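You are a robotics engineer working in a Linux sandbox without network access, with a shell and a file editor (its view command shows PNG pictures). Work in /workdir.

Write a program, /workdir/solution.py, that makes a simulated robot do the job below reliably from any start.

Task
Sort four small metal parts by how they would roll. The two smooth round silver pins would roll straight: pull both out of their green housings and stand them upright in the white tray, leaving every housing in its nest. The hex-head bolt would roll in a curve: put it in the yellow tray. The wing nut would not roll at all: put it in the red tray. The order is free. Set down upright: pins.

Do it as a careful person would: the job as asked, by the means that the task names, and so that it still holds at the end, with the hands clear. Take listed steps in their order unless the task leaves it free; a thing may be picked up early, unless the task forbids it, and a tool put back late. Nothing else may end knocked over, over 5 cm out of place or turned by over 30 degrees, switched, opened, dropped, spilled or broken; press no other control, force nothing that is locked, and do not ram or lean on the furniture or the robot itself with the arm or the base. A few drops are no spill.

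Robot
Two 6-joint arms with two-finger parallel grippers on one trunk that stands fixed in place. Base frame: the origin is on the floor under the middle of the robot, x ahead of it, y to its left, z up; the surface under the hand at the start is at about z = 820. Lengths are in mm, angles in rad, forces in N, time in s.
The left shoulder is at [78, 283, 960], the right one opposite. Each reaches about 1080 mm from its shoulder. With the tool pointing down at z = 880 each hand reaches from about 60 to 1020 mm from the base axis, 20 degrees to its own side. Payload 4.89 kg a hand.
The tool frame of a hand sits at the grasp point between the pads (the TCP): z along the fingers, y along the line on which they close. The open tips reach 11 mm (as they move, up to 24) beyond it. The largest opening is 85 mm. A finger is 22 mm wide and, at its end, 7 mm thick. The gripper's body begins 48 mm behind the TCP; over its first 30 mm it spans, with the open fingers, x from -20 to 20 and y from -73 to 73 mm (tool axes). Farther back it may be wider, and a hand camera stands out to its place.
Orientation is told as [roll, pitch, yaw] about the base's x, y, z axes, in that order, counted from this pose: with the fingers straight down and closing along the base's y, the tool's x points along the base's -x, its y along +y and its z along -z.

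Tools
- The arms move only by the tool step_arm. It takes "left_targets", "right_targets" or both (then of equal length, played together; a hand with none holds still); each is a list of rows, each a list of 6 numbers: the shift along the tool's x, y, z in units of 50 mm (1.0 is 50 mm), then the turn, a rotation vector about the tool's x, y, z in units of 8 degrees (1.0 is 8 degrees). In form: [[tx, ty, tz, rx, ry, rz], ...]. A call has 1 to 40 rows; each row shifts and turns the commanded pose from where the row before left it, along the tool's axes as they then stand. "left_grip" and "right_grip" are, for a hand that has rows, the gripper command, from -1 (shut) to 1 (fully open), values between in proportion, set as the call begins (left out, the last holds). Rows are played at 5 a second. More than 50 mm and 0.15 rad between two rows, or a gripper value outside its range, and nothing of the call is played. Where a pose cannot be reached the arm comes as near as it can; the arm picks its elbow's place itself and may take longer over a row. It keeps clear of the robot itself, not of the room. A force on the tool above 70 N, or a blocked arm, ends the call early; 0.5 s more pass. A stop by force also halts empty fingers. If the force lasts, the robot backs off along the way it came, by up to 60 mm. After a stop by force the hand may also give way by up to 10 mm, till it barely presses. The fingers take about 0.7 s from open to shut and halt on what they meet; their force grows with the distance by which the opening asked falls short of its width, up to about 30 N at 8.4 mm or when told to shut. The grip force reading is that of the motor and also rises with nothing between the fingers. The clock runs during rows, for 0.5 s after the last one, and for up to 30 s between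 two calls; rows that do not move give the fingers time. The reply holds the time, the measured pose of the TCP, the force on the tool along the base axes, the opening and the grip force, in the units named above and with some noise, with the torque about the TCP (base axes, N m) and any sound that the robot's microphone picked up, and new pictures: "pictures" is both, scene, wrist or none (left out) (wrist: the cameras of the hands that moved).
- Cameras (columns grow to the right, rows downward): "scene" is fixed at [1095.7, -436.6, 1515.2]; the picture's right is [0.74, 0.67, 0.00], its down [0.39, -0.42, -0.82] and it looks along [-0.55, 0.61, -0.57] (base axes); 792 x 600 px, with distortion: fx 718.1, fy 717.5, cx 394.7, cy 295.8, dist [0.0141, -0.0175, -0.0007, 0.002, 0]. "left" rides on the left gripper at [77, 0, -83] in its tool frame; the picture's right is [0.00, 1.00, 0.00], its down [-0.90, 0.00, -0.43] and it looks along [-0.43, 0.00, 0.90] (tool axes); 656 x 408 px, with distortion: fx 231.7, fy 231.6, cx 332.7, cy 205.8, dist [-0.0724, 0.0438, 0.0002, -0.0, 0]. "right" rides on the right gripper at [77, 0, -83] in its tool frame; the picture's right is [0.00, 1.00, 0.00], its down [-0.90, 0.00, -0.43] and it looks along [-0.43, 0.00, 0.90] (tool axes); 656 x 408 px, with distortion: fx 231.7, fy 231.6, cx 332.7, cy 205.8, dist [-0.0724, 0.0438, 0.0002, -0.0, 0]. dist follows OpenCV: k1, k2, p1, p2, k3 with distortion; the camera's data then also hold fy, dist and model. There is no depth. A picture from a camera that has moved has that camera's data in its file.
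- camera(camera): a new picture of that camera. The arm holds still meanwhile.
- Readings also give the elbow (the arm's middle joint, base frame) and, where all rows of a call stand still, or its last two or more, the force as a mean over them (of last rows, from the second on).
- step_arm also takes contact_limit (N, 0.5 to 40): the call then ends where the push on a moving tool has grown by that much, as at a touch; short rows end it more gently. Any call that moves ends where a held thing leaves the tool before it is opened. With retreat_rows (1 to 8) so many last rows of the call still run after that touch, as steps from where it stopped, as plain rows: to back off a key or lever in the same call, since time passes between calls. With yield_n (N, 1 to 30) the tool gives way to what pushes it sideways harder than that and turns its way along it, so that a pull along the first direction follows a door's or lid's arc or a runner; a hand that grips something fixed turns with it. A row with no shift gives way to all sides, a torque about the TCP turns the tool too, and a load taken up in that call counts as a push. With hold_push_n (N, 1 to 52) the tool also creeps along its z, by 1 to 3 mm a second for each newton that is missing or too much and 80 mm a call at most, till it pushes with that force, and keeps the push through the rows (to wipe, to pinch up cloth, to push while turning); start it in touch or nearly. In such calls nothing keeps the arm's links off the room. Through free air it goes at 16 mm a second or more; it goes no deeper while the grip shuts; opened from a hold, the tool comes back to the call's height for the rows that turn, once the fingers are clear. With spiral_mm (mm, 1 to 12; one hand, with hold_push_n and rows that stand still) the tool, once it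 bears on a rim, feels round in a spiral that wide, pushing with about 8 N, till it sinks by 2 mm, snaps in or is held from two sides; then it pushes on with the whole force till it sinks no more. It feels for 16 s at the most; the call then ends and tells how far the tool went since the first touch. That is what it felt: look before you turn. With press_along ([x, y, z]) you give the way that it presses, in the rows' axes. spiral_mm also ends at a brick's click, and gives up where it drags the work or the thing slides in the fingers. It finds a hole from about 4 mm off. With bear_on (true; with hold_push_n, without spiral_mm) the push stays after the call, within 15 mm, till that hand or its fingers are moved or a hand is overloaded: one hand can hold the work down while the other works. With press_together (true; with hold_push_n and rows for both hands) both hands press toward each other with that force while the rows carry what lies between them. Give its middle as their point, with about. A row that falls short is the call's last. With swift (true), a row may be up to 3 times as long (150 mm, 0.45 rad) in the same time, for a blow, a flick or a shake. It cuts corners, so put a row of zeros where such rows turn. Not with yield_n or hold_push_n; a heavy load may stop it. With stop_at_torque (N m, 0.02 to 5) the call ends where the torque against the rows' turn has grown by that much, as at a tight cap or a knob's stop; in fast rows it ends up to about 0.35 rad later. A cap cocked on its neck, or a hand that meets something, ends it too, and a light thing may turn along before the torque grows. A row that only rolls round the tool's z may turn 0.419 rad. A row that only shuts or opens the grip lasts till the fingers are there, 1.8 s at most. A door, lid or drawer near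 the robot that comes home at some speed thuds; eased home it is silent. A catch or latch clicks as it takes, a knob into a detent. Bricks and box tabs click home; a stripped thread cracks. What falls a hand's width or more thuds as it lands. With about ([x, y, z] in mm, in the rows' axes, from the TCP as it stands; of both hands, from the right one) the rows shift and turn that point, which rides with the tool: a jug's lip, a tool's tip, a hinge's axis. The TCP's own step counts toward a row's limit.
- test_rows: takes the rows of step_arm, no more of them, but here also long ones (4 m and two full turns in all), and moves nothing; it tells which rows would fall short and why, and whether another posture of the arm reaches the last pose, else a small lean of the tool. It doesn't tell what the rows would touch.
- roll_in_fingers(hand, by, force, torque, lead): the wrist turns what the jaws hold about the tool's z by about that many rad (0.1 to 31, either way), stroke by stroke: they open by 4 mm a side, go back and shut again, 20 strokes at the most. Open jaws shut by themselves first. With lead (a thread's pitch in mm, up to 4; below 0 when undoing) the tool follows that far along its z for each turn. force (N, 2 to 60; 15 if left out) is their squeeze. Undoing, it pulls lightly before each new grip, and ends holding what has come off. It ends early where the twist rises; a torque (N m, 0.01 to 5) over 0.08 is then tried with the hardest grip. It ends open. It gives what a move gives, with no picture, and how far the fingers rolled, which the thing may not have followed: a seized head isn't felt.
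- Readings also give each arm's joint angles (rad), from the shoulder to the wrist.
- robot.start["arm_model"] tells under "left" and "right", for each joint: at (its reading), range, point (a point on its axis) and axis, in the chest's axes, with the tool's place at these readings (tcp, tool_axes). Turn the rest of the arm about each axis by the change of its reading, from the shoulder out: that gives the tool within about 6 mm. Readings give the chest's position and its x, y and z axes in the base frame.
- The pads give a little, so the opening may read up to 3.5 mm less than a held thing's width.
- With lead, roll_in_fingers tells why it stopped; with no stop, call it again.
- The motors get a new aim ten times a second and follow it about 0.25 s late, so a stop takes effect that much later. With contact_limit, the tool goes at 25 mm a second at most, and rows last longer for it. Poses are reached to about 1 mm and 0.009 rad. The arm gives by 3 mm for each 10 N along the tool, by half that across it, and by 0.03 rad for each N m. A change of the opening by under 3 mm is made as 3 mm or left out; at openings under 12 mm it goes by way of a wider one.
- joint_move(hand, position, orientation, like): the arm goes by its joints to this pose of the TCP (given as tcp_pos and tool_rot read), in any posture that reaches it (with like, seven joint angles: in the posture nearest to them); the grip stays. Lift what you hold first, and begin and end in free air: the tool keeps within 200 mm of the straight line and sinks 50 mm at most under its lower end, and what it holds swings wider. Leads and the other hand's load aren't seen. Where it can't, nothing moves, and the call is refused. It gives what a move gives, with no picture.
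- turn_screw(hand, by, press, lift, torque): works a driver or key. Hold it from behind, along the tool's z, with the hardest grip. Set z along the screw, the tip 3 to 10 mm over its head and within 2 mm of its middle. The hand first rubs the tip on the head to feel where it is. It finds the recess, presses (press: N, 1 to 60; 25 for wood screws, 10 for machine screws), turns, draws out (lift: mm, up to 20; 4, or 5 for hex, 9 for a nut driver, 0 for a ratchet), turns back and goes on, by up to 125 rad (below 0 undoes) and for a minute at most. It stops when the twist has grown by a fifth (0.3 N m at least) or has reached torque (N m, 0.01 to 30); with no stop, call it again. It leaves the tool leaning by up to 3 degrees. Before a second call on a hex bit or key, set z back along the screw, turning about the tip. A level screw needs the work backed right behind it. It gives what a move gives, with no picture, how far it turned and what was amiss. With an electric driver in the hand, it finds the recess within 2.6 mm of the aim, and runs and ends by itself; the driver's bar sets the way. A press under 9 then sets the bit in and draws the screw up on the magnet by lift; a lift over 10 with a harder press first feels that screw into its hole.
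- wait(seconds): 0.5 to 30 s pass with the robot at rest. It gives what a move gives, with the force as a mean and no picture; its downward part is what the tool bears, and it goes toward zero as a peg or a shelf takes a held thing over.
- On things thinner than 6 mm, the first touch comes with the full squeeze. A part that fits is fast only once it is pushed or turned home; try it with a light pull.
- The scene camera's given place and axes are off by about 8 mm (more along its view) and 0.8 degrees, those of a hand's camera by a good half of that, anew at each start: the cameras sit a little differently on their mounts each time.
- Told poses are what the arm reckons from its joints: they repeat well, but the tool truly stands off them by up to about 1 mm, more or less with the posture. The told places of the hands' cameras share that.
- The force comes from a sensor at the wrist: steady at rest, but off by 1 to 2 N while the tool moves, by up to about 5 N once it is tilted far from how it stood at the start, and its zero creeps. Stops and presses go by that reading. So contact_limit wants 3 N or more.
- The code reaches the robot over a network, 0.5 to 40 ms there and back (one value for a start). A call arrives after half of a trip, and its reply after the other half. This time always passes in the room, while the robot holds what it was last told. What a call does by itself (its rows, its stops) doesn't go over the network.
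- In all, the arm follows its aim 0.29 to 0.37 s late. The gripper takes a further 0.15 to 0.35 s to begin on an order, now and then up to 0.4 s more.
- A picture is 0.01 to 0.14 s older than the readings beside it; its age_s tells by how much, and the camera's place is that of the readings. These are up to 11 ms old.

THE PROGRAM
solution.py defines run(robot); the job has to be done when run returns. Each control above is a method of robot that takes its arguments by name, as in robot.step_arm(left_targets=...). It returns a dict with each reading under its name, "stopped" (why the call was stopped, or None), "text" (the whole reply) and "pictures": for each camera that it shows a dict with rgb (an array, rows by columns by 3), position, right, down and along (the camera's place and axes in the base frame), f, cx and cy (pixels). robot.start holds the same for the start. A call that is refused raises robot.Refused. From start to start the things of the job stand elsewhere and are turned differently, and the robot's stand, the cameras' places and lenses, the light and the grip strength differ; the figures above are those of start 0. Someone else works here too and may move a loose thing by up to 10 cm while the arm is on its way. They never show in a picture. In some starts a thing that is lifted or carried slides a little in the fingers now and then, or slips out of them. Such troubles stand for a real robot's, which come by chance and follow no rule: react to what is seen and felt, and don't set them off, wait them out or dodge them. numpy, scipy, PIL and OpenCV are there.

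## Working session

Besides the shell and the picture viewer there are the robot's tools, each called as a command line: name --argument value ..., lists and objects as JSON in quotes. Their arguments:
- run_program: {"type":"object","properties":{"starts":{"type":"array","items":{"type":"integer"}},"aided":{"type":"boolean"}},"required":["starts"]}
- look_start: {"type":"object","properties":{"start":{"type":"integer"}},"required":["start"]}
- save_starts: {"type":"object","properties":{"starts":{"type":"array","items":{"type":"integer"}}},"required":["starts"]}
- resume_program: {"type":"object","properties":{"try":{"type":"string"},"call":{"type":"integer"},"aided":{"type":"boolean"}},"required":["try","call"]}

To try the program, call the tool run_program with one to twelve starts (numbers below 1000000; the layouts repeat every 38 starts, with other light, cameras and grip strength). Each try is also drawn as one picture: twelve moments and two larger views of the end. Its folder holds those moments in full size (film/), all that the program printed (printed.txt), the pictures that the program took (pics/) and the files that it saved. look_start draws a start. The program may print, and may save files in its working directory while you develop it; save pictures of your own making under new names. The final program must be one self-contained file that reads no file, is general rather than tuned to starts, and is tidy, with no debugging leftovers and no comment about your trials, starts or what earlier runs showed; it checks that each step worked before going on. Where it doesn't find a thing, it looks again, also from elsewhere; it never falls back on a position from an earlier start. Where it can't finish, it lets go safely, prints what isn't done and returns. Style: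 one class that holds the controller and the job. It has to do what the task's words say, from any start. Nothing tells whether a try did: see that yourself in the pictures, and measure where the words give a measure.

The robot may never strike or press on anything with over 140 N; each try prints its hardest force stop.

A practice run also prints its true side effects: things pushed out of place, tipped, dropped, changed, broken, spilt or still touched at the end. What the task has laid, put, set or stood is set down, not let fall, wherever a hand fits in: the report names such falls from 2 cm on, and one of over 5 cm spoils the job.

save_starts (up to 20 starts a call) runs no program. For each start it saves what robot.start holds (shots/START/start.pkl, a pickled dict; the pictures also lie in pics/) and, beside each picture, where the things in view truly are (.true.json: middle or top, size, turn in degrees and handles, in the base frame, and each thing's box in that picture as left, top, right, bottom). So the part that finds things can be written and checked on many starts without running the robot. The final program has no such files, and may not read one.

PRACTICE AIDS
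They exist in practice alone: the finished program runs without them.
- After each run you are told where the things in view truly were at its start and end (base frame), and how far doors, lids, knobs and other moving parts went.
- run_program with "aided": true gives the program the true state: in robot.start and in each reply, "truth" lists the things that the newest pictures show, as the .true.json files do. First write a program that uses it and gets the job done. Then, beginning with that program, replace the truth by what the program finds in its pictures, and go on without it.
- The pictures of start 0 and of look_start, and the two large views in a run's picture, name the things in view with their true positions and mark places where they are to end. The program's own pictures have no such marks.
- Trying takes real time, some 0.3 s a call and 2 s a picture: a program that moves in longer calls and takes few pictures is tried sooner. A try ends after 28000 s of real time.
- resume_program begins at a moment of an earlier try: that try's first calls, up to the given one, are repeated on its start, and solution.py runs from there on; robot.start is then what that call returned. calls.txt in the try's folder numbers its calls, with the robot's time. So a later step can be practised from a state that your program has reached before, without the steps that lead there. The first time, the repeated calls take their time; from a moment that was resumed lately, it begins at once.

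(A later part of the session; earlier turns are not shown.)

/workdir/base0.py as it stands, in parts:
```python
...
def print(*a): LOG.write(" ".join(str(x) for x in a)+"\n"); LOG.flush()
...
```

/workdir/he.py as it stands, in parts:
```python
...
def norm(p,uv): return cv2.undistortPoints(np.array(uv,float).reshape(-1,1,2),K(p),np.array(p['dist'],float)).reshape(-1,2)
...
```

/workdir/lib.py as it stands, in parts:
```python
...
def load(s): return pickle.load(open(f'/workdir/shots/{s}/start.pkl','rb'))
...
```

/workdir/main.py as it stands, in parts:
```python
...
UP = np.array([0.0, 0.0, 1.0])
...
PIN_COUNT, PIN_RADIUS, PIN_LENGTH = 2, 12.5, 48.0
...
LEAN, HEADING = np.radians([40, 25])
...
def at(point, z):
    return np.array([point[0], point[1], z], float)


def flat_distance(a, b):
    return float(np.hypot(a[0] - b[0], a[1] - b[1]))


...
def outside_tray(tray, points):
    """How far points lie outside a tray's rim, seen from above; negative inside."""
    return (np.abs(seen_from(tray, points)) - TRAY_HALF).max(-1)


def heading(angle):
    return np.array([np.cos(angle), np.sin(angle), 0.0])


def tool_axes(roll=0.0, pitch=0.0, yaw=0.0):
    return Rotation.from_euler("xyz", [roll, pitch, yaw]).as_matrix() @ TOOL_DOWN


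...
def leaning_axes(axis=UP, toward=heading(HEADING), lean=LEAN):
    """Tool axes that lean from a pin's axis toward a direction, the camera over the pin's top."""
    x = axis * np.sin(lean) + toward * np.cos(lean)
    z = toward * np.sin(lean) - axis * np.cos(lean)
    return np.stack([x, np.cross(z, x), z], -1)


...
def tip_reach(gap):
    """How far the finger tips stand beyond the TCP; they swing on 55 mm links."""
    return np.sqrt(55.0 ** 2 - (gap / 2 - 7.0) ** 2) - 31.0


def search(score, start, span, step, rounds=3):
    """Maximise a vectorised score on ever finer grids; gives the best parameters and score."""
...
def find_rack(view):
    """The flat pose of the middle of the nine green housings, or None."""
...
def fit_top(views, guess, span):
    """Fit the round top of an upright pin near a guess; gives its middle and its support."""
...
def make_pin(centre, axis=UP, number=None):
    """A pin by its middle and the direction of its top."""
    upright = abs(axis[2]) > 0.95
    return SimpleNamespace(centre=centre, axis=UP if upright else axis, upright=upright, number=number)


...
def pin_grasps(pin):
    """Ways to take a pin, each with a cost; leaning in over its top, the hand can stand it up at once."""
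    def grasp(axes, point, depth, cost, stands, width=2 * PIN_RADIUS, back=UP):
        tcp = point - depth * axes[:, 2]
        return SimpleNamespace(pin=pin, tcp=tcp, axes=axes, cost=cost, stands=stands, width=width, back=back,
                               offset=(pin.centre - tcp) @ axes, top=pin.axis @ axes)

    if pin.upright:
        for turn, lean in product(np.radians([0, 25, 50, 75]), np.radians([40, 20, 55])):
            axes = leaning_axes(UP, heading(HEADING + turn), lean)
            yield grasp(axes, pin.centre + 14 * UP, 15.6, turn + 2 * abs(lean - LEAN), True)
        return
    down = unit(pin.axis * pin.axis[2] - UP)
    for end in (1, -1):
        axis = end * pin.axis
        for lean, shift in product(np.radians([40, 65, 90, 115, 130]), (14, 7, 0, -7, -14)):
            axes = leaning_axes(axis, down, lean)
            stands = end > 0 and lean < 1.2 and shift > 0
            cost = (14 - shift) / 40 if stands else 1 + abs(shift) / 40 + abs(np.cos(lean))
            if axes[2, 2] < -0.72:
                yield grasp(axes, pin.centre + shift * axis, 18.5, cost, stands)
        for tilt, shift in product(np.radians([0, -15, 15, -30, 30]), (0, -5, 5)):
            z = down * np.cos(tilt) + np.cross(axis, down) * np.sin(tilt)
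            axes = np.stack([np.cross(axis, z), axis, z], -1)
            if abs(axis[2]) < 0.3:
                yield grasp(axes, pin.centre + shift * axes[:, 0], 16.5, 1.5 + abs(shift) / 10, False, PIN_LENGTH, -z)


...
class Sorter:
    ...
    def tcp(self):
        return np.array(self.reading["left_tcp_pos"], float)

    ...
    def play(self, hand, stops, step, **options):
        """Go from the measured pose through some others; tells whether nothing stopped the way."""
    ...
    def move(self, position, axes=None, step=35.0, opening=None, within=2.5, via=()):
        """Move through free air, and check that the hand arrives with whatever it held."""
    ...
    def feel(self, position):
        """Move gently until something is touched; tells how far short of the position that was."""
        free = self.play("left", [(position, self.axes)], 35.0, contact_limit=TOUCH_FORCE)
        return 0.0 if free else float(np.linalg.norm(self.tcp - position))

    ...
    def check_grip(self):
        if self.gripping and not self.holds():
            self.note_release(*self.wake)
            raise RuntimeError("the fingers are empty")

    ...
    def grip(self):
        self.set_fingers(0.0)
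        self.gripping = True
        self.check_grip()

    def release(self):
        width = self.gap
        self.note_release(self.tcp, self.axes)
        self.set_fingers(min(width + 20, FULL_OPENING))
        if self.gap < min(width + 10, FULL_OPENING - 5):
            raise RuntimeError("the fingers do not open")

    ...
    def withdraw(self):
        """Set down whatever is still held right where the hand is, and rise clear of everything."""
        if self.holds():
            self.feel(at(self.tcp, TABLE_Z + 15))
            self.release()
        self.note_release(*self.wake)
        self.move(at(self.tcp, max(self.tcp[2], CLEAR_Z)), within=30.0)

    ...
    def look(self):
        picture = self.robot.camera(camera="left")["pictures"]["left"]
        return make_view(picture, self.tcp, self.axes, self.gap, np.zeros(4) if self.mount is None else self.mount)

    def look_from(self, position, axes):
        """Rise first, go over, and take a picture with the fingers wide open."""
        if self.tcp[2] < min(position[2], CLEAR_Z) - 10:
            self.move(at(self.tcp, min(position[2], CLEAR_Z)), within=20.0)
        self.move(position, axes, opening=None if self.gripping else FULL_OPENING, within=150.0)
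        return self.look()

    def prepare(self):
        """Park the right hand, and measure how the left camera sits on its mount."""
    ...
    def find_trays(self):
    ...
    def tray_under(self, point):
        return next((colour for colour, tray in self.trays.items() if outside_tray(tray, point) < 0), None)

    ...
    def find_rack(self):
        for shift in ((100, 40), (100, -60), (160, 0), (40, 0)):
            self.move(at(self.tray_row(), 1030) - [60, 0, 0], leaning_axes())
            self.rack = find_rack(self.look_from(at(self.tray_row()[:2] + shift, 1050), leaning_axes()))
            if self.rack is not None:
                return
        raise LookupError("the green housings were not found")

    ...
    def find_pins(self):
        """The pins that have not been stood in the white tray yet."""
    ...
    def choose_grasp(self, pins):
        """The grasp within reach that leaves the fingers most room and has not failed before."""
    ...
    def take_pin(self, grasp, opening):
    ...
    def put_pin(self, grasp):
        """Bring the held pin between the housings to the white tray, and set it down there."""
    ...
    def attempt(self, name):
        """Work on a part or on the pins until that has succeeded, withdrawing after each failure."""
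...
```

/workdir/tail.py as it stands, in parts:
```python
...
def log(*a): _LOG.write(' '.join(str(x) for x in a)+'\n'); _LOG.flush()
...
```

```bash
cd /workdir && cat > job_kick.py <<'E'
def JOB(d):
    d.mount=np.zeros(4); A0=leaning_axes()
    d.play('right',[(np.array([350.,-450,1200]),tool_axes())],35.)
    d.look_from(np.array([560.,100,1050]),A0); d.look_from(np.array([780.,60,1030]),A0)
    P=lambda:[t for t in d.truth if 'alum' in t['name']]
    h=min(P(),key=lambda t:t['centre'][0])['centre']; rack=np.array([h[0],h[1]-80,0.])
    V=[(40,9.),(40,20.),(40,15.6),(25,6.),(25,15.)]; k=int(d.reading['right_tcp_pos'][0]*10+h[1])%5; c=None
    for n in range(70):
        lean,depth=V[k%5]; A=leaning_axes(lean=np.radians(lean)); off=14*UP-depth*A[:,2]
        if c is None:
            d.look_from(at(rack,1000)+[-40,0,0],A0)
            log('X state',[((np.array(t['centre'])-rack).tolist(),t['tilt']) for t in P()])
            up=[t for t in P() if (t['tilt']<8 or t['tilt']>172) and t['centre'][2]>900]
            if not up: break
            c=np.array(min(up,key=lambda t:t['centre'][0])['centre'])
        housed=c[2]<912; lane=rack[0]+(50 if c[0]-rack[0]>25 else -50)
        try:
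            d.move(c+off+35*UP,A,opening=44.); d.move(c+off,step=20.); d.grip(); t0=d.reading['time_s']
            if housed:
                d.move(at(c,950)+off,step=10.); c=np.array([lane,c[1],914.])
            g=np.array([lane,c[1],948.])+off
            d.move(g,A,10.,via=[(at(d.tcp,g[2]),A)]+[(g+s*1.0*UP,A) for s in (1,-1)*10]); c[0]=lane
            d.feel(at(d.tcp,914+off[2]-4)); d.check_grip(); d.release()
        except RuntimeError as e:
            was=d.tcp-off; t=d.reading['time_s']-t0; d.withdraw(); d.look_from(at(rack,1000)+[-40,0,0],A0)
            q=min(P(),key=lambda t:flat_distance(t['centre'],was)); e=np.array(q['centre'])-was
            log('X slip',n,'lean',lean,'depth',depth,'t %.1f z %.0f'%(t,was[2]),'fwd %.0f side %.0f'%(e@heading(HEADING),e@heading(HEADING+np.pi/2)),'tilt',q['tilt'],'housed',housed)
            c=None; k+=1
E
cat main.py tail.py job_kick.py > solution.py
```

```text
(no output)
```

run_program --starts '[41,42,56]' --aided true

```text
start 41: the program ran to its end; ended at 888 s after 445 calls; force stops 0; side effects: short pin tipped; picture: runs/014_start41/film.png
truly, at the start (base frame, mm): short aluminium pin middle [871.0, 179.0, 911.0], turned -90.0 degrees; pass tray top [590.0, 55.0, 822.0], turned -90.0 degrees; short aluminium pin middle [972.0, 179.0, 911.0], turned -90.0 degrees; bolt middle [411.0, 221.0, 829.0], turned 112.0 degrees; hold tray middle [590.0, 195.0, 837.0], turned -90.0 degrees; wing nut middle [348.0, -23.0, 830.0], turned 110.0 degrees; reject tray middle [590.0, -85.0, 837.0], turned -90.0 degrees; recipe dial middle [555.0, 367.0, 880.0], turned to -45.0 degrees (shut -45.0, open 45.0); beacon switch middle [555.0, 422.0, 880.0], turned to 90.0 degrees (shut 0.0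, open 90.0); inspect button middle [555.0, 312.0, 880.0], slid to -0.0 (shut 0.0, open 4.0); camera switch middle [555.0, 475.0, 880.0], turned to 90.0 degrees (shut 0.0, open 90.0); bearing housing middle [772.0, 179.0, 897.0], turned -91.0 degrees; bearing housing middle [906.0, 424.0, 891.0], turned -85.0 degrees; pin block middle [585.0, -225.0, 832.0], turned 0.0 degrees; bearing housing middle [772.0, 99.0, 897.0], turned -90.0 degrees; laptop power plug middle [540.0, -347.0, 865.0], turned 90.0 degrees
truly, at the end (base frame, mm): short aluminium pin middle [817.0, 197.0, 903.0], turned -164.0 degrees; pass tray top [590.0, 55.0, 822.0], turned -90.0 degrees; short aluminium pin middle [922.0, 179.0, 914.0], turned -91.0 degrees; bolt middle [411.0, 221.0, 829.0], turned 112.0 degrees; hold tray middle [590.0, 195.0, 837.0], turned -90.0 degrees; wing nut middle [348.0, -23.0, 830.0], turned 110.0 degrees; reject tray middle [590.0, -85.0, 837.0], turned -90.0 degrees; bearing housing middle [871.0, 179.0, 897.0], turned -90.0 degrees; bearing housing middle [973.0, 178.0, 897.0], turned -89.0 degrees; bearing housing middle [871.0, 99.0, 897.0], turned -90.0 degrees; bearing housing middle [972.0, 99.0, 897.0], turned -90.0 degrees; bearing housing middle [772.0, 179.0, 897.0], turned -91.0 degrees; bearing housing middle [772.0, 99.0, 897.0], turned -90.0 degrees; bearing housing middle [871.0, 19.0, 897.0], turned -90.0 degrees; bearing housing middle [972.0, 19.0, 897.0], turned -90.0 degrees; bearing housing middle [772.0, 19.0, 897.0], turned -90.0 degrees
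truly, parts that move: recipe dial turns from -45 (shut) to 45 (open) degrees: -45 at the start, -45 to -45 on the way, -45 at the end; beacon switch turns from 0 (shut) to 90 (open) degrees: 90 at the start, 90 to 90 on the way, 90 at the end; inspect button slides from 0 (shut) to 4 (open) mm: -0 at the start, -0 to -0 on the way, -0 at the end; camera switch turns from 0 (shut) to 90 (open) degrees: 90 at the start, 90 to 90 on the way, 90 at the end

start 42: the program ran to its end; ended at 509 s after 279 calls; force stops 0; side effects: short pin tipped; short pin tipped; picture: runs/014_start42/film.png
truly, at the start (base frame, mm): short aluminium pin middle [871.0, 129.0, 911.0], turned -90.0 degrees; pass tray top [590.0, 5.0, 822.0], turned -90.0 degrees; short aluminium pin middle [972.0, 129.0, 911.0], turned -90.0 degrees; bolt middle [422.0, 217.0, 829.0], turned 77.0 degrees; hold tray middle [590.0, 145.0, 837.0], turned -90.0 degrees; wing nut middle [406.0, -18.0, 830.0], turned 120.0 degrees; reject tray middle [590.0, -135.0, 837.0], turned -90.0 degrees; recipe dial middle [555.0, 317.0, 880.0], turned to -45.0 degrees (shut -45.0, open 45.0); inspect button middle [555.0, 262.0, 880.0], slid to -0.0 (shut 0.0, open 4.0); beacon switch middle [555.0, 372.0, 880.0], turned to 90.0 degrees (shut 0.0, open 90.0); pin block middle [585.0, -275.0, 832.0], turned 0.0 degrees; laptop power plug middle [540.0, -397.0, 865.0], turned 90.0 degrees; camera switch middle [555.0, 425.0, 880.0], turned to 90.0 degrees (shut 0.0, open 90.0); bearing housing middle [772.0, -218.0, 898.0], turned -90.0 degrees; bearing housing middle [772.0, -136.0, 898.0], turned -91.0 degrees; bearing housing middle [772.0, -298.0, 898.0], turned -90.0 degrees
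truly, at the end (base frame, mm): short aluminium pin middle [873.0, 253.0, 893.0], turned 41.0 degrees; pass tray top [590.0, 5.0, 822.0], turned -90.0 degrees; short aluminium pin middle [1039.0, 323.0, 893.0], turned -137.0 degrees; bolt middle [422.0, 217.0, 829.0], turned 77.0 degrees; hold tray middle [590.0, 145.0, 837.0], turned -90.0 degrees; wing nut middle [406.0, -18.0, 830.0], turned 120.0 degrees; reject tray middle [590.0, -135.0, 837.0], turned -90.0 degrees; bearing housing middle [871.0, 49.0, 897.0], turned -90.0 degrees; bearing housing middle [772.0, 48.0, 897.0], turned -90.0 degrees; bearing housing middle [870.0, 128.0, 897.0], turned -89.0 degrees; bearing housing middle [871.0, -32.0, 897.0], turned -90.0 degrees; bearing housing middle [772.0, -31.0, 897.0], turned -90.0 degrees; bearing housing middle [772.0, 129.0, 897.0], turned -91.0 degrees; bearing housing middle [972.0, 49.0, 897.0], turned -90.0 degrees; bearing housing middle [972.0, -31.0, 897.0], turned -90.0 degrees; bearing housing middle [972.0, 129.0, 897.0], turned -90.0 degrees
truly, parts that move: recipe dial turns from -45 (shut) to 45 (open) degrees: -45 at the start, -45 to -45 on the way, -45 at the end; inspect button slides from 0 (shut) to 4 (open) mm: -0 at the start, -0 to -0 on the way, -0 at the end; beacon switch turns from 0 (shut) to 90 (open) degrees: 90 at the start, 90 to 90 on the way, 90 at the end; camera switch turns from 0 (shut) to 90 (open) degrees: 90 at the start, 90 to 90 on the way, 90 at the end

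start 56: the program ran to its end; ended at 352 s after 187 calls; force stops 0; side effects: short pin tipped; short pin tipped; short aluminium pin was let fall 4 cm into its place; picture: runs/014_start56/film.png
truly, at the start (base frame, mm): short aluminium pin middle [921.0, 179.0, 911.0], turned -90.0 degrees; pass tray top [640.0, 55.0, 822.0], turned -90.0 degrees; short aluminium pin middle [1022.0, 179.0, 911.0], turned -90.0 degrees; bolt middle [495.0, 174.0, 829.0], turned 110.0 degrees; hold tray middle [640.0, 195.0, 837.0], turned -90.0 degrees; wing nut middle [444.0, -69.0, 830.0], turned 4.0 degrees; reject tray middle [640.0, -85.0, 837.0], turned -90.0 degrees; beacon switch middle [605.0, 422.0, 880.0], turned to 90.0 degrees (shut 0.0, open 90.0); recipe dial middle [605.0, 367.0, 880.0], turned to -45.0 degrees (shut -45.0, open 45.0); camera switch middle [605.0, 475.0, 880.0], turned to 90.0 degrees (shut 0.0, open 90.0); inspect button middle [605.0, 312.0, 880.0], slid to -0.0 (shut 0.0, open 4.0); laptop power plug middle [590.0, -347.0, 865.0], turned 90.0 degrees; pin block middle [635.0, -225.0, 832.0], turned 0.0 degrees; bearing housing middle [822.0, 179.0, 897.0], turned -91.0 degrees; pass tray middle [640.0, 55.0, 837.0], turned -90.0 degrees
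truly, at the end (base frame, mm): short aluminium pin middle [851.0, 138.0, 904.0], turned -31.0 degrees; pass tray top [640.0, 55.0, 822.0], turned -90.0 degrees; short aluminium pin middle [962.0, 55.0, 903.0], turned -15.0 degrees; bolt middle [495.0, 174.0, 829.0], turned 110.0 degrees; hold tray middle [640.0, 195.0, 837.0], turned -90.0 degrees; wing nut middle [444.0, -69.0, 830.0], turned 4.0 degrees; reject tray middle [640.0, -85.0, 837.0], turned -90.0 degrees; bearing housing middle [921.0, 99.0, 897.0], turned -90.0 degrees; bearing housing middle [821.0, 98.0, 897.0], turned -90.0 degrees; bearing housing middle [920.0, 18.0, 897.0], turned -90.0 degrees; bearing housing middle [921.0, 179.0, 897.0], turned -90.0 degrees; bearing housing middle [822.0, 19.0, 897.0], turned -90.0 degrees; bearing housing middle [822.0, 179.0, 897.0], turned -91.0 degrees; bearing housing middle [1022.0, 99.0, 897.0], turned -90.0 degrees; bearing housing middle [1022.0, 19.0, 897.0], turned -90.0 degrees; bearing housing middle [1022.0, 179.0, 897.0], turned -89.0 degrees
truly, parts that move: beacon switch turns from 0 (shut) to 90 (open) degrees: 90 at the start, 90 to 90 on the way, 90 at the end; recipe dial turns from -45 (shut) to 45 (open) degrees: -45 at the start, -45 to -45 on the way, -45 at the end; camera switch turns from 0 (shut) to 90 (open) degrees: 90 at the start, 90 to 90 on the way, 90 at the end; inspect button slides from 0 (shut) to 4 (open) mm: -0 at the start, -0 to -0 on the way, -0 at the end
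```

```bash
cd /workdir && for f in runs/014_*/log.txt; do echo == $f; grep "^X slip" $f| cut -c1-200; done
```

```text
== runs/014_start41/log.txt
X slip 7 lean 40 depth 15.6 t 1.3 z 948 fwd -0 side 0 tilt 0 housed False
X slip 19 lean 25 depth 6.0 t 1.4 z 949 fwd 4 side 1 tilt 0 housed False
X slip 23 lean 25 depth 15.0 t 1.3 z 949 fwd -2 side -0 tilt 0 housed False
X slip 63 lean 40 depth 9.0 t 1.3 z 949 fwd 5 side -5 tilt 0 housed False
X slip 67 lean 40 depth 20.0 t 1.7 z 948 fwd 4 side 19 tilt 90 housed False
== runs/014_start42/log.txt
X slip 1 lean 25 depth 6.0 t 1.7 z 947 fwd 2 side 0 tilt 0 housed False
X slip 3 lean 25 depth 15.0 t 1.7 z 949 fwd 99 side 90 tilt 90 housed False
X slip 20 lean 40 depth 9.0 t 1.5 z 947 fwd 4 side -0 tilt 0 housed False
X slip 24 lean 40 depth 20.0 t 1.3 z 948 fwd 1 side -1 tilt 0 housed False
X slip 33 lean 40 depth 15.6 t 1.3 z 948 fwd -1 side 0 tilt 0 housed False
X slip 34 lean 25 depth 6.0 t 1.5 z 948 fwd -4 side 3 tilt 0 housed False
X slip 40 lean 25 depth 15.0 t 1.6 z 946 fwd 8 side 132 tilt 90 housed False
== runs/014_start56/log.txt
X slip 9 lean 40 depth 15.6 t 1.7 z 949 fwd -35 side -29 tilt 87 housed False
X slip 10 lean 25 depth 6.0 t 8.5 z 949 fwd 13 side -1 tilt 0 housed True
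X slip 11 lean 25 depth 15.0 t 15.8 z 948 fwd 10 side -1 tilt 0 housed True
X slip 13 lean 40 depth 9.0 t 1.6 z 947 fwd 2 side 0 tilt 0 housed False
X slip 14 lean 40 depth 20.0 t 10.1 z 913 fwd -40 side -76 tilt 0 housed False
X slip 26 lean 40 depth 15.6 t 1.7 z 949 fwd -25 side -31 tilt 90 housed False
```

```bash
cd /workdir && grep -n -B7 "X slip 10 " runs/014_start56/log.txt | cut -c1-220; cat > job_kick.py <<'E'
def tpin(t):
    y,ti=np.radians(t['yaw']-90),np.radians(t['tilt']); return make_pin(np.array(t['centre']),np.array([np.cos(y)*np.sin(ti),np.sin(y)*np.sin(ti),np.cos(ti)]),0)
def JOB(d):
    d.prepare(); d.find_trays(); d.find_rack(); A=leaning_axes(); W=d.trays['white']
    d.look_from(at(d.rack,1030)+[-60,30,0],A)
    P=lambda:[t for t in d.truth if 'alum' in t['name']]
    mine=lambda:min(P(),key=lambda t:t['centre'][0])
    V=[10.6,15.6,8.5,13.]; k=int(d.mount[0]*100)%4; c=None
    for n in range(150):
        try:
            if c is None:
                if n: d.look_from(at(W,1030)+[-30,0,0],A)
                t=mine(); pin=tpin(t)
                if not pin.upright or d.tray_under(pin.centre)!='white' or outside_tray(W,pin.centre)>-36:
                    log('X fix',t['centre'],t['yaw'],t['tilt']); g,o=d.choose_grasp([pin]); d.take_pin(g,o); d.put_pin(g); d.stood=[]; continue
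                c=pin.centre
            depth=V[k%4]; low=(23.7-depth)*np.cos(LEAN)+11*np.sin(LEAN); off=(1+low)*UP-depth*A[:,2]
            d.move(c+off+35*UP,A,opening=44.); d.move(c+off,step=20.); d.grip(); t0=d.reading['time_s']
        except RuntimeError as e:
            log('X trouble',e); d.withdraw(); c=None; continue
        except LookupError as e:
            log('X end',e); return
        try:
            d.move(c+off+44*UP,step=10.)
            a,b=(np.array([W[0]+s,W[1],872.])+off for s in (-35,35))
            d.move(at(W,872)+off,A,9.,via=[(p,A) for p in (a,b,a)]); c=at(W,848)
            d.move(c+off+4*UP,step=10.); d.feel(c+off-5*UP); d.check_grip(); d.release()
        except RuntimeError as e:
            was=d.wake[0]-off; t=d.reading['time_s']-t0; z=d.tcp[2]-off[2]-848; d.withdraw(); d.look_from(at(W,1030)+[-30,0,0],A)
            q=mine(); r=np.array(q['centre'])-was
            log('X slip',n,'depth',depth,'t %.1f z %.0f'%(t,z),'fwd %.0f side %.0f'%(r@heading(HEADING),r@heading(HEADING+np.pi/2)),'tilt',q['tilt'],'along %.0f'%(r[:2]@tpin(q).axis[:2]),str(e)[:22])
            c=None; k+=1
E
cat main.py tail.py job_kick.py > solution.py
```

```text
66-X state [([-70.0, 39.0, 904.0], 87), ([101.0, 80.0, 911.0], 0)]
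67-t148 move [1019.7  177.9  965.4] [   0.   25. -155.] err [-14.   -6.8   3.5] F [-0.1, -1.2, 0.3] gap 43.9 0.2 
68-t149 move [1019.7  177.9  965.4] [   0.   25. -155.] err [-12.9  -5.7   2.8] F [-0.3, -1.6, 0.2] gap 43.9 0.0 
69-t150 move [1019.7  177.9  965.4] [   0.   25. -155.] err [-11.7  -4.7   2.6] F [-0.8, -1.2, 0.2] gap 43.9 0.0 
70-t151 move [1008.   173.2  980. ] [   0.   26. -155.] err [-2.5  0.1 -0.7] F [0.5, -1.1, -0.3] gap 43.9 0.0 
71-t153 move [ 881.   99. 1000.] [   0.   40. -155.] err [ 2.1 -0.8  0.4] F [0.2, -1.2, -0.2] gap 85.2 0.2 
72-LOOK 5 run/JOB/look_from [(' pin', [851.0, 138.0, 904.0], -31.0, 87), (' pin', [1022.0, 179.0, 911.0], -90.0, 0), ('bolt', [495.0, 174.0, 829.0], 110.0, 0), (' nut', [444.0, -69.0, 830.0], 4.0, 0)]
73:X slip 10 lean 25 depth 6.0 t 8.5 z 949 fwd 13 side -1 tilt 0 housed True
```

run_program --starts '[41,42,46]' --aided true

```text
start 41: the program ran to its end; ended at 2441 s after 1444 calls; force stops 0; side effects: short pin tipped; picture: runs/015_start41/film.png
truly, at the start (base frame, mm): short aluminium pin middle [871.0, 179.0, 911.0], turned -90.0 degrees; pass tray top [590.0, 55.0, 822.0], turned -90.0 degrees; short aluminium pin middle [972.0, 179.0, 911.0], turned -90.0 degrees; bolt middle [411.0, 221.0, 829.0], turned 112.0 degrees; hold tray middle [590.0, 195.0, 837.0], turned -90.0 degrees; wing nut middle [348.0, -23.0, 830.0], turned 110.0 degrees; reject tray middle [590.0, -85.0, 837.0], turned -90.0 degrees; recipe dial middle [555.0, 367.0, 880.0], turned to -45.0 degrees (shut -45.0, open 45.0); beacon switch middle [555.0, 422.0, 880.0], turned to 90.0 degrees (shut 0.0, open 90.0); inspect button middle [555.0, 312.0, 880.0], slid to -0.0 (shut 0.0, open 4.0); camera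 switch middle [555.0, 475.0, 880.0], turned to 90.0 degrees (shut 0.0, open 90.0); bearing housing middle [772.0, 179.0, 897.0], turned -91.0 degrees; bearing housing middle [906.0, 424.0, 891.0], turned -85.0 degrees; pin block middle [585.0, -225.0, 832.0], turned 0.0 degrees; bearing housing middle [772.0, 99.0, 897.0], turned -90.0 degrees; laptop power plug middle [540.0, -347.0, 865.0], turned 90.0 degrees
truly, at the end (base frame, mm): short aluminium pin middle [587.0, 53.0, 848.0], turned -165.0 degrees; pass tray top [607.0, 38.0, 822.0], turned -88.0 degrees; short aluminium pin middle [972.0, 179.0, 911.0], turned -90.0 degrees; bolt middle [411.0, 221.0, 829.0], turned 112.0 degrees; hold tray middle [590.0, 195.0, 837.0], turned -90.0 degrees; wing nut middle [348.0, -23.0, 830.0], turned 110.0 degrees; reject tray middle [590.0, -89.0, 837.0], turned -87.0 degrees; pass tray middle [607.0, 38.0, 837.0], turned -88.0 degrees; bearing housing middle [772.0, 19.0, 897.0], turned -90.0 degrees; bearing housing middle [772.0, 99.0, 897.0], turned -90.0 degrees; bearing housing middle [772.0, 179.0, 897.0], turned -91.0 degrees; bearing housing middle [772.0, -86.0, 898.0], turned -91.0 degrees; inspect button middle [555.0, 312.0, 880.0], slid to -0.0 (shut 0.0, open 4.0); pin block middle [585.0, -225.0, 832.0], turned 0.0 degrees; bearing housing middle [871.0, 19.0, 897.0], turned -90.0 degrees; bearing housing middle [772.0, -168.0, 898.0], turned -90.0 degrees
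truly, parts that move: recipe dial turns from -45 (shut) to 45 (open) degrees: -45 at the start, -45 to -45 on the way, -45 at the end; beacon switch turns from 0 (shut) to 90 (open) degrees: 90 at the start, 90 to 90 on the way, 90 at the end; inspect button slides from 0 (shut) to 4 (open) mm: -0 at the start, -0 to -0 on the way, -0 at the end; camera switch turns from 0 (shut) to 90 (open) degrees: 90 at the start, 90 to 90 on the way, 90 at the end

start 42: the program ran to its end; ended at 2311 s after 1360 calls; force stops 0; side effects: short pin tipped; picture: runs/015_start42/film.png
truly, at the start (base frame, mm): short aluminium pin middle [871.0, 129.0, 911.0], turned -90.0 degrees; pass tray top [590.0, 5.0, 822.0], turned -90.0 degrees; short aluminium pin middle [972.0, 129.0, 911.0], turned -90.0 degrees; bolt middle [422.0, 217.0, 829.0], turned 77.0 degrees; hold tray middle [590.0, 145.0, 837.0], turned -90.0 degrees; wing nut middle [406.0, -18.0, 830.0], turned 120.0 degrees; reject tray middle [590.0, -135.0, 837.0], turned -90.0 degrees; recipe dial middle [555.0, 317.0, 880.0], turned to -45.0 degrees (shut -45.0, open 45.0); inspect button middle [555.0, 262.0, 880.0], slid to -0.0 (shut 0.0, open 4.0); beacon switch middle [555.0, 372.0, 880.0], turned to 90.0 degrees (shut 0.0, open 90.0); pin block middle [585.0, -275.0, 832.0], turned 0.0 degrees; laptop power plug middle [540.0, -397.0, 865.0], turned 90.0 degrees; camera switch middle [555.0, 425.0, 880.0], turned to 90.0 degrees (shut 0.0, open 90.0); bearing housing middle [772.0, -218.0, 898.0], turned -90.0 degrees; bearing housing middle [772.0, -136.0, 898.0], turned -91.0 degrees; bearing housing middle [772.0, -298.0, 898.0], turned -90.0 degrees
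truly, at the end (base frame, mm): short aluminium pin middle [591.0, 5.0, 848.0], turned 33.0 degrees; pass tray top [602.0, -6.0, 822.0], turned -86.0 degrees; short aluminium pin middle [972.0, 129.0, 911.0], turned -90.0 degrees; bolt middle [422.0, 217.0, 829.0], turned 77.0 degrees; hold tray middle [590.0, 145.0, 837.0], turned -90.0 degrees; wing nut middle [406.0, -18.0, 830.0], turned 120.0 degrees; reject tray middle [590.0, -137.0, 837.0], turned -89.0 degrees; pass tray middle [602.0, -6.0, 837.0], turned -86.0 degrees; bearing housing middle [772.0, -31.0, 897.0], turned -90.0 degrees; bearing housing middle [772.0, 48.0, 897.0], turned -90.0 degrees; bearing housing middle [772.0, 129.0, 897.0], turned -91.0 degrees; bearing housing middle [772.0, -136.0, 898.0], turned -91.0 degrees; inspect button middle [555.0, 262.0, 880.0], slid to -0.0 (shut 0.0, open 4.0); pin block middle [585.0, -275.0, 832.0], turned 0.0 degrees; bearing housing middle [772.0, -218.0, 898.0], turned -90.0 degrees; bearing housing middle [871.0, -32.0, 897.0], turned -90.0 degrees
truly, parts that move: recipe dial turns from -45 (shut) to 45 (open) degrees: -45 at the start, -45 to -45 on the way, -45 at the end; inspect button slides from 0 (shut) to 4 (open) mm: -0 at the start, -0 to -0 on the way, -0 at the end; beacon switch turns from 0 (shut) to 90 (open) degrees: 90 at the start, 90 to 90 on the way, 90 at the end; camera switch turns from 0 (shut) to 90 (open) degrees: 90 at the start, 90 to 90 on the way, 90 at the end

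start 46: the program ran to its end; ended at 2497 s after 1357 calls; force stops 0; side effects: none; picture: runs/015_start46/film.png
truly, at the start (base frame, mm): short aluminium pin middle [871.0, 129.0, 911.0], turned -90.0 degrees; pass tray top [590.0, 5.0, 822.0], turned -90.0 degrees; short aluminium pin middle [972.0, 129.0, 911.0], turned -90.0 degrees; bolt middle [405.0, 173.0, 829.0], turned 9.0 degrees; hold tray middle [590.0, 145.0, 837.0], turned -90.0 degrees; wing nut middle [404.0, -52.0, 830.0], turned 130.0 degrees; reject tray middle [617.0, -136.0, 837.0], turned -89.0 degrees; recipe dial middle [555.0, 317.0, 880.0], turned to -45.0 degrees (shut -45.0, open 45.0); inspect button middle [555.0, 262.0, 880.0], slid to -0.0 (shut 0.0, open 4.0); beacon switch middle [555.0, 372.0, 880.0], turned to 90.0 degrees (shut 0.0, open 90.0); camera switch middle [555.0, 425.0, 880.0], turned to 90.0 degrees (shut 0.0, open 90.0); pin block middle [585.0, -275.0, 832.0], turned 0.0 degrees; pass tray middle [590.0, 5.0, 837.0], turned -90.0 degrees; laptop power plug middle [540.0, -397.0, 865.0], turned 90.0 degrees; bearing housing middle [772.0, -136.0, 898.0], turned -91.0 degrees; bearing housing middle [772.0, -218.0, 898.0], turned -90.0 degrees
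truly, at the end (base frame, mm): short aluminium pin middle [596.0, 6.0, 848.0], turned 123.0 degrees; pass tray top [620.0, -6.0, 822.0], turned -89.0 degrees; short aluminium pin middle [972.0, 129.0, 911.0], turned -90.0 degrees; bolt middle [405.0, 173.0, 829.0], turned 9.0 degrees; hold tray middle [590.0, 145.0, 837.0], turned -90.0 degrees; wing nut middle [404.0, -52.0, 830.0], turned 130.0 degrees; reject tray middle [617.0, -136.0, 837.0], turned -89.0 degrees; pass tray middle [620.0, -6.0, 837.0], turned -89.0 degrees; bearing housing middle [772.0, -31.0, 897.0], turned -90.0 degrees; bearing housing middle [772.0, 49.0, 897.0], turned -90.0 degrees; bearing housing middle [772.0, 129.0, 897.0], turned -91.0 degrees; bearing housing middle [772.0, -136.0, 898.0], turned -91.0 degrees; inspect button middle [555.0, 262.0, 880.0], slid to -0.0 (shut 0.0, open 4.0); pin block middle [585.0, -275.0, 832.0], turned 0.0 degrees; bearing housing middle [871.0, -31.0, 897.0], turned -90.0 degrees; bearing housing middle [772.0, -218.0, 898.0], turned -90.0 degrees
truly, parts that move: recipe dial turns from -45 (shut) to 45 (open) degrees: -45 at the start, -45 to -45 on the way, -45 at the end; inspect button slides from 0 (shut) to 4 (open) mm: -0 at the start, -0 to -0 on the way, -0 at the end; beacon switch turns from 0 (shut) to 90 (open) degrees: 90 at the start, 90 to 90 on the way, 90 at the end; camera switch turns from 0 (shut) to 90 (open) degrees: 90 at the start, 90 to 90 on the way, 90 at the end
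```

```bash
cd /workdir; cat runs/015_*/log.txt | grep "^X slip" | cut -d' ' -f4-17 | sort -k2,2n -k4,4n | sed 's/the fingers.*//' ; for f in runs/015_*/log.txt; do echo == $f; grep "^X [tfe]" $f | cut -c1-100 | sed 's/\.0//g' | tr '\n' ';'; done
```

```text
depth 8.5 t 1.3 z 41 fwd 1 side -3 tilt 180 along 0
depth 8.5 t 1.4 z 41 fwd 2 side -1 tilt 0 along 0
depth 8.5 t 1.5 z 43 fwd 1 side 2 tilt 180 along 0
depth 8.5 t 1.5 z 44 fwd -0 side -1 tilt 180 along 0
depth 8.5 t 1.6 z 44 fwd 2 side -0 tilt 0 along 0
depth 8.5 t 1.8 z 44 fwd -40 side 51 tilt 90 along -65
depth 8.5 t 1.8 z 44 fwd -42 side 27 tilt 90 along -41
depth 8.5 t 3.3 z 44 fwd 54 side 2 tilt 90 along 54
depth 10.6 t 1.4 z 40 fwd -3 side -0 tilt 180 along 0
depth 10.6 t 1.4 z 44 fwd -28 side 12 tilt 90 along -30
depth 10.6 t 1.4 z 44 fwd -6 side 0 tilt 180 along 0
depth 10.6 t 1.5 z 44 fwd -2 side -4 tilt 0 along 0
depth 10.6 t 1.5 z 45 fwd -43 side 12 tilt 90 along -44
depth 10.6 t 1.7 z 44 fwd -2 side 3 tilt 0 along 0
depth 10.6 t 1.7 z 44 fwd -22 side -18 tilt 90 along -28
depth 10.6 t 1.8 z 44 fwd -52 side -8 tilt 90 along -49
depth 10.6 t 3.3 z 44 fwd 10 side 1 tilt 180 along 0
depth 10.6 t 9.8 z 7 fwd -5 side 1 tilt 0 along 0
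depth 13.0 t 1.5 z 44 fwd -3 side 1 tilt 0 along 0
depth 13.0 t 1.6 z 44 fwd -39 side 10 tilt 90 along -36
depth 13.0 t 1.6 z 44 fwd -66 side 6 tilt 90 along 37
depth 13.0 t 1.7 z 44 fwd -0 side 8 tilt 180 along 0
depth 13.0 t 1.8 z 44 fwd -52 side -10 tilt 90 along 46
depth 13.0 t 3.1 z 44 fwd -19 side -39 tilt 90 along 43
depth 13.0 t 4.6 z 24 fwd 12 side -7 tilt 180 along 0
depth 13.0 t 10.2 z -9 fwd 1 side 2 tilt 0 along 0
depth 15.6 t 1.3 z 40 fwd 0 side -0 tilt 180 along 0
depth 15.6 t 1.5 z 44 fwd -2 side -30 tilt 90 along 30
depth 15.6 t 1.6 z 44 fwd -23 side 6 tilt 90 along 14
depth 15.6 t 1.6 z 44 fwd -48 side -19 tilt 90 along -51
depth 15.6 t 1.7 z 44 fwd -34 side -31 tilt 90 along -46
depth 15.6 t 1.7 z 44 fwd -39 side 14 tilt 90 along 42
depth 15.6 t 1.7 z 45 fwd -5 side 6 tilt 180 along 0
depth 15.6 t 1.8 z 44 fwd -62 side -13 tilt 90 along -63
depth 15.6 t 1.8 z 44 fwd -63 side -2 tilt 90 along -50
depth 15.6 t 1.9 z 44 fwd 39 side -37 tilt 90 along 32
depth 15.6 t 3.1 z 44 fwd -47 side 24 tilt 90 along 52
== runs/015_start41/log.txt
X fix [871, 179, 911] -90 0;X fix [523, 43, 836] -26 90;X trouble no place in the tray is within reach;X fix [627, 53, 836] -26 90;X fix [558, 53, 837] 90 90;X fix [627, 53, 836] -121 90;X trouble the fingers are empty;X fix [598, 26, 837] 14 90;X fix [628, 55, 837] -90 90;X fix [530, 83, 836] 68 90;X fix [627, 53, 836] -61 90;X fix [526, 32, 837] -14 90;X fix [624, 53, 836] -90 90;X fix [531, 25, 836] 154 90;X fix [587, 10, 837] 12 90;X fix [641, 33, 837] -89 90;X fix [544, 47, 837] 96 90;X trouble the fingers are empty;X fix [539, 48, 836] 93 90;X fix [639, 36, 836] -119 90;X fix [570, 12, 837] 156 90;X trouble the fingers are empty;X fix [572, 14, 837] 157 90;== runs/015_start42/log.txt
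X fix [871, 129, 911] -90 0;X fix [546, -1, 837] -85 90;X fix [538, 10, 837] 47 90;X fix [545, -28, 837] -25 90;X trouble a finger landed on something;X fix [546, -28, 836] -25 90;X trouble a finger landed on something;X fix [546, -28, 837] -25 90;X trouble a finger landed on something;X fix [545, -29, 837] -25 90;X trouble a finger landed on something;X fix [545, -29, 837] -25 90;X trouble a finger landed on something;X fix [544, -29, 837] -25 90;X fix [557, -10, 837] -56 90;X fix [641, -5, 836] -86 90;X fix [544, -26, 837] 104 90;X fix [535, 5, 837] -84 90;X fix [640, -7, 837] 94 90;X fix [640, -7, 837] -56 90;== runs/015_start46/log.txt
X fix [871, 129, 911] -90 0;X fix [639, -10, 837] 18 90;X fix [629, 2, 837] -90 90;X fix [597, 30, 837] 116 90;X fix [629, 5, 837] -90 90;X fix [579, -21, 837] 156 90;X fix [540, -34, 836] 135 90;X fix [551, -3, 837] 72 90;X fix [643, -11, 836] -60 90;X fix [556, -33, 837] 138 90;
```

```bash
cd /workdir && cat > t23.py <<'E'
import re,sys,glob,pickle
for f in sorted(glob.glob('runs/015_*/log.txt')):
    print('==',f); L=pickle.load(open(f.replace('.txt','.pkl'),'rb')); lasttray=None; out=[]
    for l in open(f):
        if l.startswith('X slip'): w=l.split(); out.append('\nSLIP d%s t%s f%s s%s tilt%s al%s'%(w[4],w[6],w[10],w[12],w[14],w[16]))
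        if l.startswith('GRASP'): out.append('G'+('S' if 'stands True' in l else 'L')+re.search(r'rot (\[.*?\])',l).group(1).replace('.','').replace('  ',' ').replace('  ',' '))
        if l.startswith('X trouble'): out.append('!'+l[10:22])
        if l.startswith('LOOK'):
            k=int(l.split()[1]); T=L[k]['truth']
            tr=[t['centre'][:2] for t in T if t['name']=='pass tray' and 'centre' in t]
            p=[t for t in T if 'alum' in t['name'] and t['centre'][0]<700]
            if tr and (lasttray is None or abs(tr[0][0]-lasttray[0])+abs(tr[0][1]-lasttray[1])>2): out.append('TRAY%s'%tr[0]); lasttray=tr[0]
            if p and 'JOB' in l.split()[2] and p[0]['tilt']!=90: out.append('(%d)'%p[0]['tilt'])
    print(' '.join(out))
E
python3 t23.py
```

```text
== runs/015_start41/log.txt
TRAY[590.0, 55.0] GS[ 0 40 -155] (0) (0) (0) 
SLIP d10.6 t1.5 f-2 s-4 tilt0 al0 (0) TRAY[590.0, 51.0] 
SLIP d15.6 t1.6 f-23 s6 tilt90 al14 GL[ 0 40 64] !no place in  GS[ 0 -25 64] (0) (0) 
SLIP d8.5 t1.4 f2 s-1 tilt0 al0 (0) (0) 
SLIP d13.0 t10.2 f1 s2 tilt0 al0 (0) 
SLIP d10.6 t1.4 f-28 s12 tilt90 al-30 GL[0 0 0] GS[ 0 -25 -31] !the fingers  (180) TRAY[594.0, 49.0] 
SLIP d15.6 t1.5 f-2 s-30 tilt90 al30 GL[ 0 0 104] GS[ 0 -25 0] (180) 
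SLIP d8.5 t1.8 f-40 s51 tilt90 al-65 GL[ 0 -0 -22] GS[ -0 -25 29] (0) 
SLIP d13.0 t1.6 f-66 s6 tilt90 al37 GL[-0 25 76] TRAY[591.0, 47.0] GS[ 0 -25 0] (0) TRAY[594.0, 46.0] (0) 
SLIP d10.6 t9.8 f-5 s1 tilt0 al0 (0) TRAY[597.0, 44.0] 
SLIP d15.6 t1.8 f-63 s-2 tilt90 al-50 GS[ 0 -25 -116] (92) (180) (180) 
SLIP d8.5 t1.3 f1 s-3 tilt180 al0 (180) TRAY[599.0, 38.0] 
SLIP d13.0 t3.1 f-19 s-39 tilt90 al43 GL[ 0 0 102] GS[ -0 -25 1] (180) TRAY[604.0, 38.0] 
SLIP d10.6 t1.5 f-43 s12 tilt90 al-44 GL[-0 -0 6] !the fingers  GL[-0 -0 3] GS[ -0 -25 -29] (86) (0) TRAY[607.0, 38.0] 
SLIP d15.6 t1.7 f-34 s-31 tilt90 al-46 GS[ 0 -25 -114] !the fingers  GS[ -0 -25 -113] (180)
== runs/015_start42/log.txt
TRAY[590.0, 5.0] GS[ 0 40 -155] (0) (0) 
SLIP d15.6 t1.7 f-39 s14 tilt90 al42 GS[ 0 -25 5] (0) TRAY[594.0, 5.0] 
SLIP d8.5 t1.8 f-42 s27 tilt90 al-41 GS[ -0 -25 137] (180) (180) 
SLIP d13.0 t4.6 f12 s-7 tilt180 al0 (180) (180) 
SLIP d10.6 t1.4 f-6 s0 tilt180 al0 (180) TRAY[599.0, 3.0] (180) 
SLIP d15.6 t1.7 f-5 s6 tilt180 al0 (180) (180) 
SLIP d8.5 t1.5 f-0 s-1 tilt180 al0 (180) TRAY[605.0, 3.0] (180) 
SLIP d13.0 t1.7 f-0 s8 tilt180 al0 (180) (180) 
SLIP d10.6 t1.4 f-3 s-0 tilt180 al0 (180) (180) 
SLIP d15.6 t1.3 f0 s-0 tilt180 al0 (180) TRAY[610.0, 2.0] (180) 
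SLIP d8.5 t1.5 f1 s2 tilt180 al0 (180) TRAY[610.0, -6.0] 
SLIP d13.0 t1.8 f-52 s-10 tilt90 al46 GL[ 0 0 65] !a finger lan GL[ 0 0 -115] !a finger lan GL[ 0 0 65] !a finger lan GL[ 0 0 -115] !a finger lan GL[-0 25 65] !a finger lan TRAY[607.0, -6.0] GL[ 0 -25 -115] GL[ 0 0 34] GS[ -0 -25 4] (180) TRAY[603.0, -6.0] 
SLIP d10.6 t1.8 f-52 s-8 tilt90 al-49 GS[ 0 -25 -166] (0) TRAY[599.0, -6.0] 
SLIP d15.6 t3.1 f-47 s24 tilt90 al52 GL[0 0 6] GL[-0 -0 4] GS[ 0 -25 34] (180)
== runs/015_start46/log.txt
TRAY[590.0, 5.0] GS[ 0 40 -155] (0) (0) (0) 
SLIP d10.6 t1.7 f-2 s3 tilt0 al0 (0) TRAY[591.0, -1.0] 
SLIP d15.6 t1.9 f39 s-37 tilt90 al32 GL[ 0 0 108] GS[ 0 -25 0] (0) 
SLIP d8.5 t3.3 f54 s2 tilt90 al54 GL[ 0 0 -154] GS[ 0 -25 0] (0) (0) 
SLIP d13.0 t1.5 f-3 s1 tilt0 al0 (0) TRAY[602.0, -2.0] 
SLIP d10.6 t1.7 f-22 s-18 tilt90 al-28 GS[ 0 -25 -114] (180) TRAY[603.0, -5.0] 
SLIP d15.6 t1.8 f-62 s-13 tilt90 al-63 GS[ 0 -25 -135] (0) (0) 
SLIP d8.5 t1.6 f2 s-0 tilt0 al0 (0) 
SLIP d13.0 t1.6 f-39 s10 tilt90 al-36 GL[ 0 -0 -18] GS[ 0 -25 30] (180) TRAY[614.0, -5.0] (180) 
SLIP d10.6 t3.3 f10 s1 tilt180 al0 (180) 
SLIP d15.6 t1.6 f-48 s-19 tilt90 al-51 GS[ 0 -25 -132] (0)
```

```bash
cd /workdir && cat > edlib.py <<'E'
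s=open('main.py').read()
def rep(a,b,n=1):
    global s
    assert s.count(a)==n,(s.count(a),a)
    s=s.replace(a,b)
def between(a,b,new):
    global s
    i=s.index(a); j=s.index(b,i)
    s=s[:i]+new+s[j:]
def save(): open('main.py','w').write(s)
E
cat > ed2.py <<'E'
from edlib import *
rep('''        for turn, lean in product(np.radians([0, 25, 50, 75]), np.radians([40, 20, 55])):
            axes = leaning_axes(UP, heading(HEADING + turn), lean)
            yield grasp(axes, pin.centre + 14 * UP, 15.6, turn + 2 * abs(lean - LEAN), True)
''','''        # With the pads' lowest corner on its axis, a pin that slips out is not flicked aside.
        for turn, lean in product(np.radians([0, 25, 50, 75]), np.radians([40, 25, 55])):
            axes = leaning_axes(UP, heading(HEADING + turn), lean)
            corner = pin.centre - UP + 11 * axes[:, 0]
            yield grasp(axes, corner, tip_reach(2 * PIN_RADIUS), turn + 2 * abs(lean - LEAN), True)
''')
save()
E
python3 ed2.py; cat > job_house.py <<'E'
LIFTS=[44.,38.,32.]
def JOB(d):
    d.prepare(); d.find_trays(); d.find_rack(); A=leaning_axes(); W=d.trays['white']
    P=lambda:sorted([t for t in d.truth if 'alum' in t['name']],key=lambda t:t['centre'][0])
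    show=lambda:[(t['centre'],t['tilt']) for t in P()]
    homes=sorted(d.find_pins(),key=lambda p:p.centre[0]); k=int(d.mount[0]*100)%3; n=0
    while n<N:
        pins=sorted(d.find_pins(),key=lambda p:p.centre[0]); pin=pins[k%len(pins)]; d.other_pins=[]
        g=next(pin_grasps(pin)); lift=LIFTS[k%3]
        d.move(g.tcp+55*UP,A,opening=49.); top,_=fit_top([d.look()],pin.centre+24*UP,8); T=g.tcp+top-pin.centre-24*UP
        try:
            for i in range(15):
                n+=1; d.move(T+25*UP,A,opening=49.) if i==0 else None
                d.move(T,step=10.); d.grip(); d.grasp=g; t0=d.reading['time_s']
                d.move(d.tcp+lift*UP,step=10.)
                s=d.feel(T-6*UP); d.check_grip()
                if abs(s-6)>1.5: log('X slide',round(s-6,1))
                d.release()
                if s>20: raise RuntimeError('rim')
            d.withdraw()
        except RuntimeError as e:
            t=d.reading['time_s']-t0; d.withdraw(); d.look_from(at(d.rack,1030)+[-70,-30,0],A)
            q=min(P(),key=lambda t:flat_distance(t['centre'],pin.centre)); r=np.array(q['centre'])-pin.centre
            log('X slip',n,'lift',lift,'t %.1f'%t,r.round(),'tilt',q['tilt'],str(e)[:22]); k+=1
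            if np.linalg.norm(r)<4 and q['tilt']<5: continue
            d.attempt('pins'); d.withdraw(); d.look_from(at(W,1030),A); log('X recovered',show())
            if len(d.stood)<2: return
            for home in homes[::-1]:
                for _ in range(3):
                    try:
                        d.look_from(at(W,1030),A); c=np.array(P()[0]['centre'])
                        if c[0]>700: break
                        d.stood=[]; d.other_pins=[]; g=next(pin_grasps(make_pin(c,UP,0))); d.take_pin(g,49.); off=d.axes@g.offset
                        d.move(at(d.tcp,1000)); d.move(at(home.centre-off,1000)); d.move(at(home.centre,945)-off)
                        if d.feel(home.centre-off-6*UP)>20:
                            d.reading=d.robot.step_arm(left_targets=[[0]*6]*2,hold_push_n=8,spiral_mm=4,press_along=(-UP@d.axes).tolist()); d.feel(home.centre-off-6*UP)
                        d.release(); d.withdraw(); break
                    except RuntimeError as e:
                        log('X back',e); d.withdraw(); return
            d.feet={}; d.misses=[]
N=130
E
cat main.py tail.py job_house.py > solution.py
```

```text
(no output)
```

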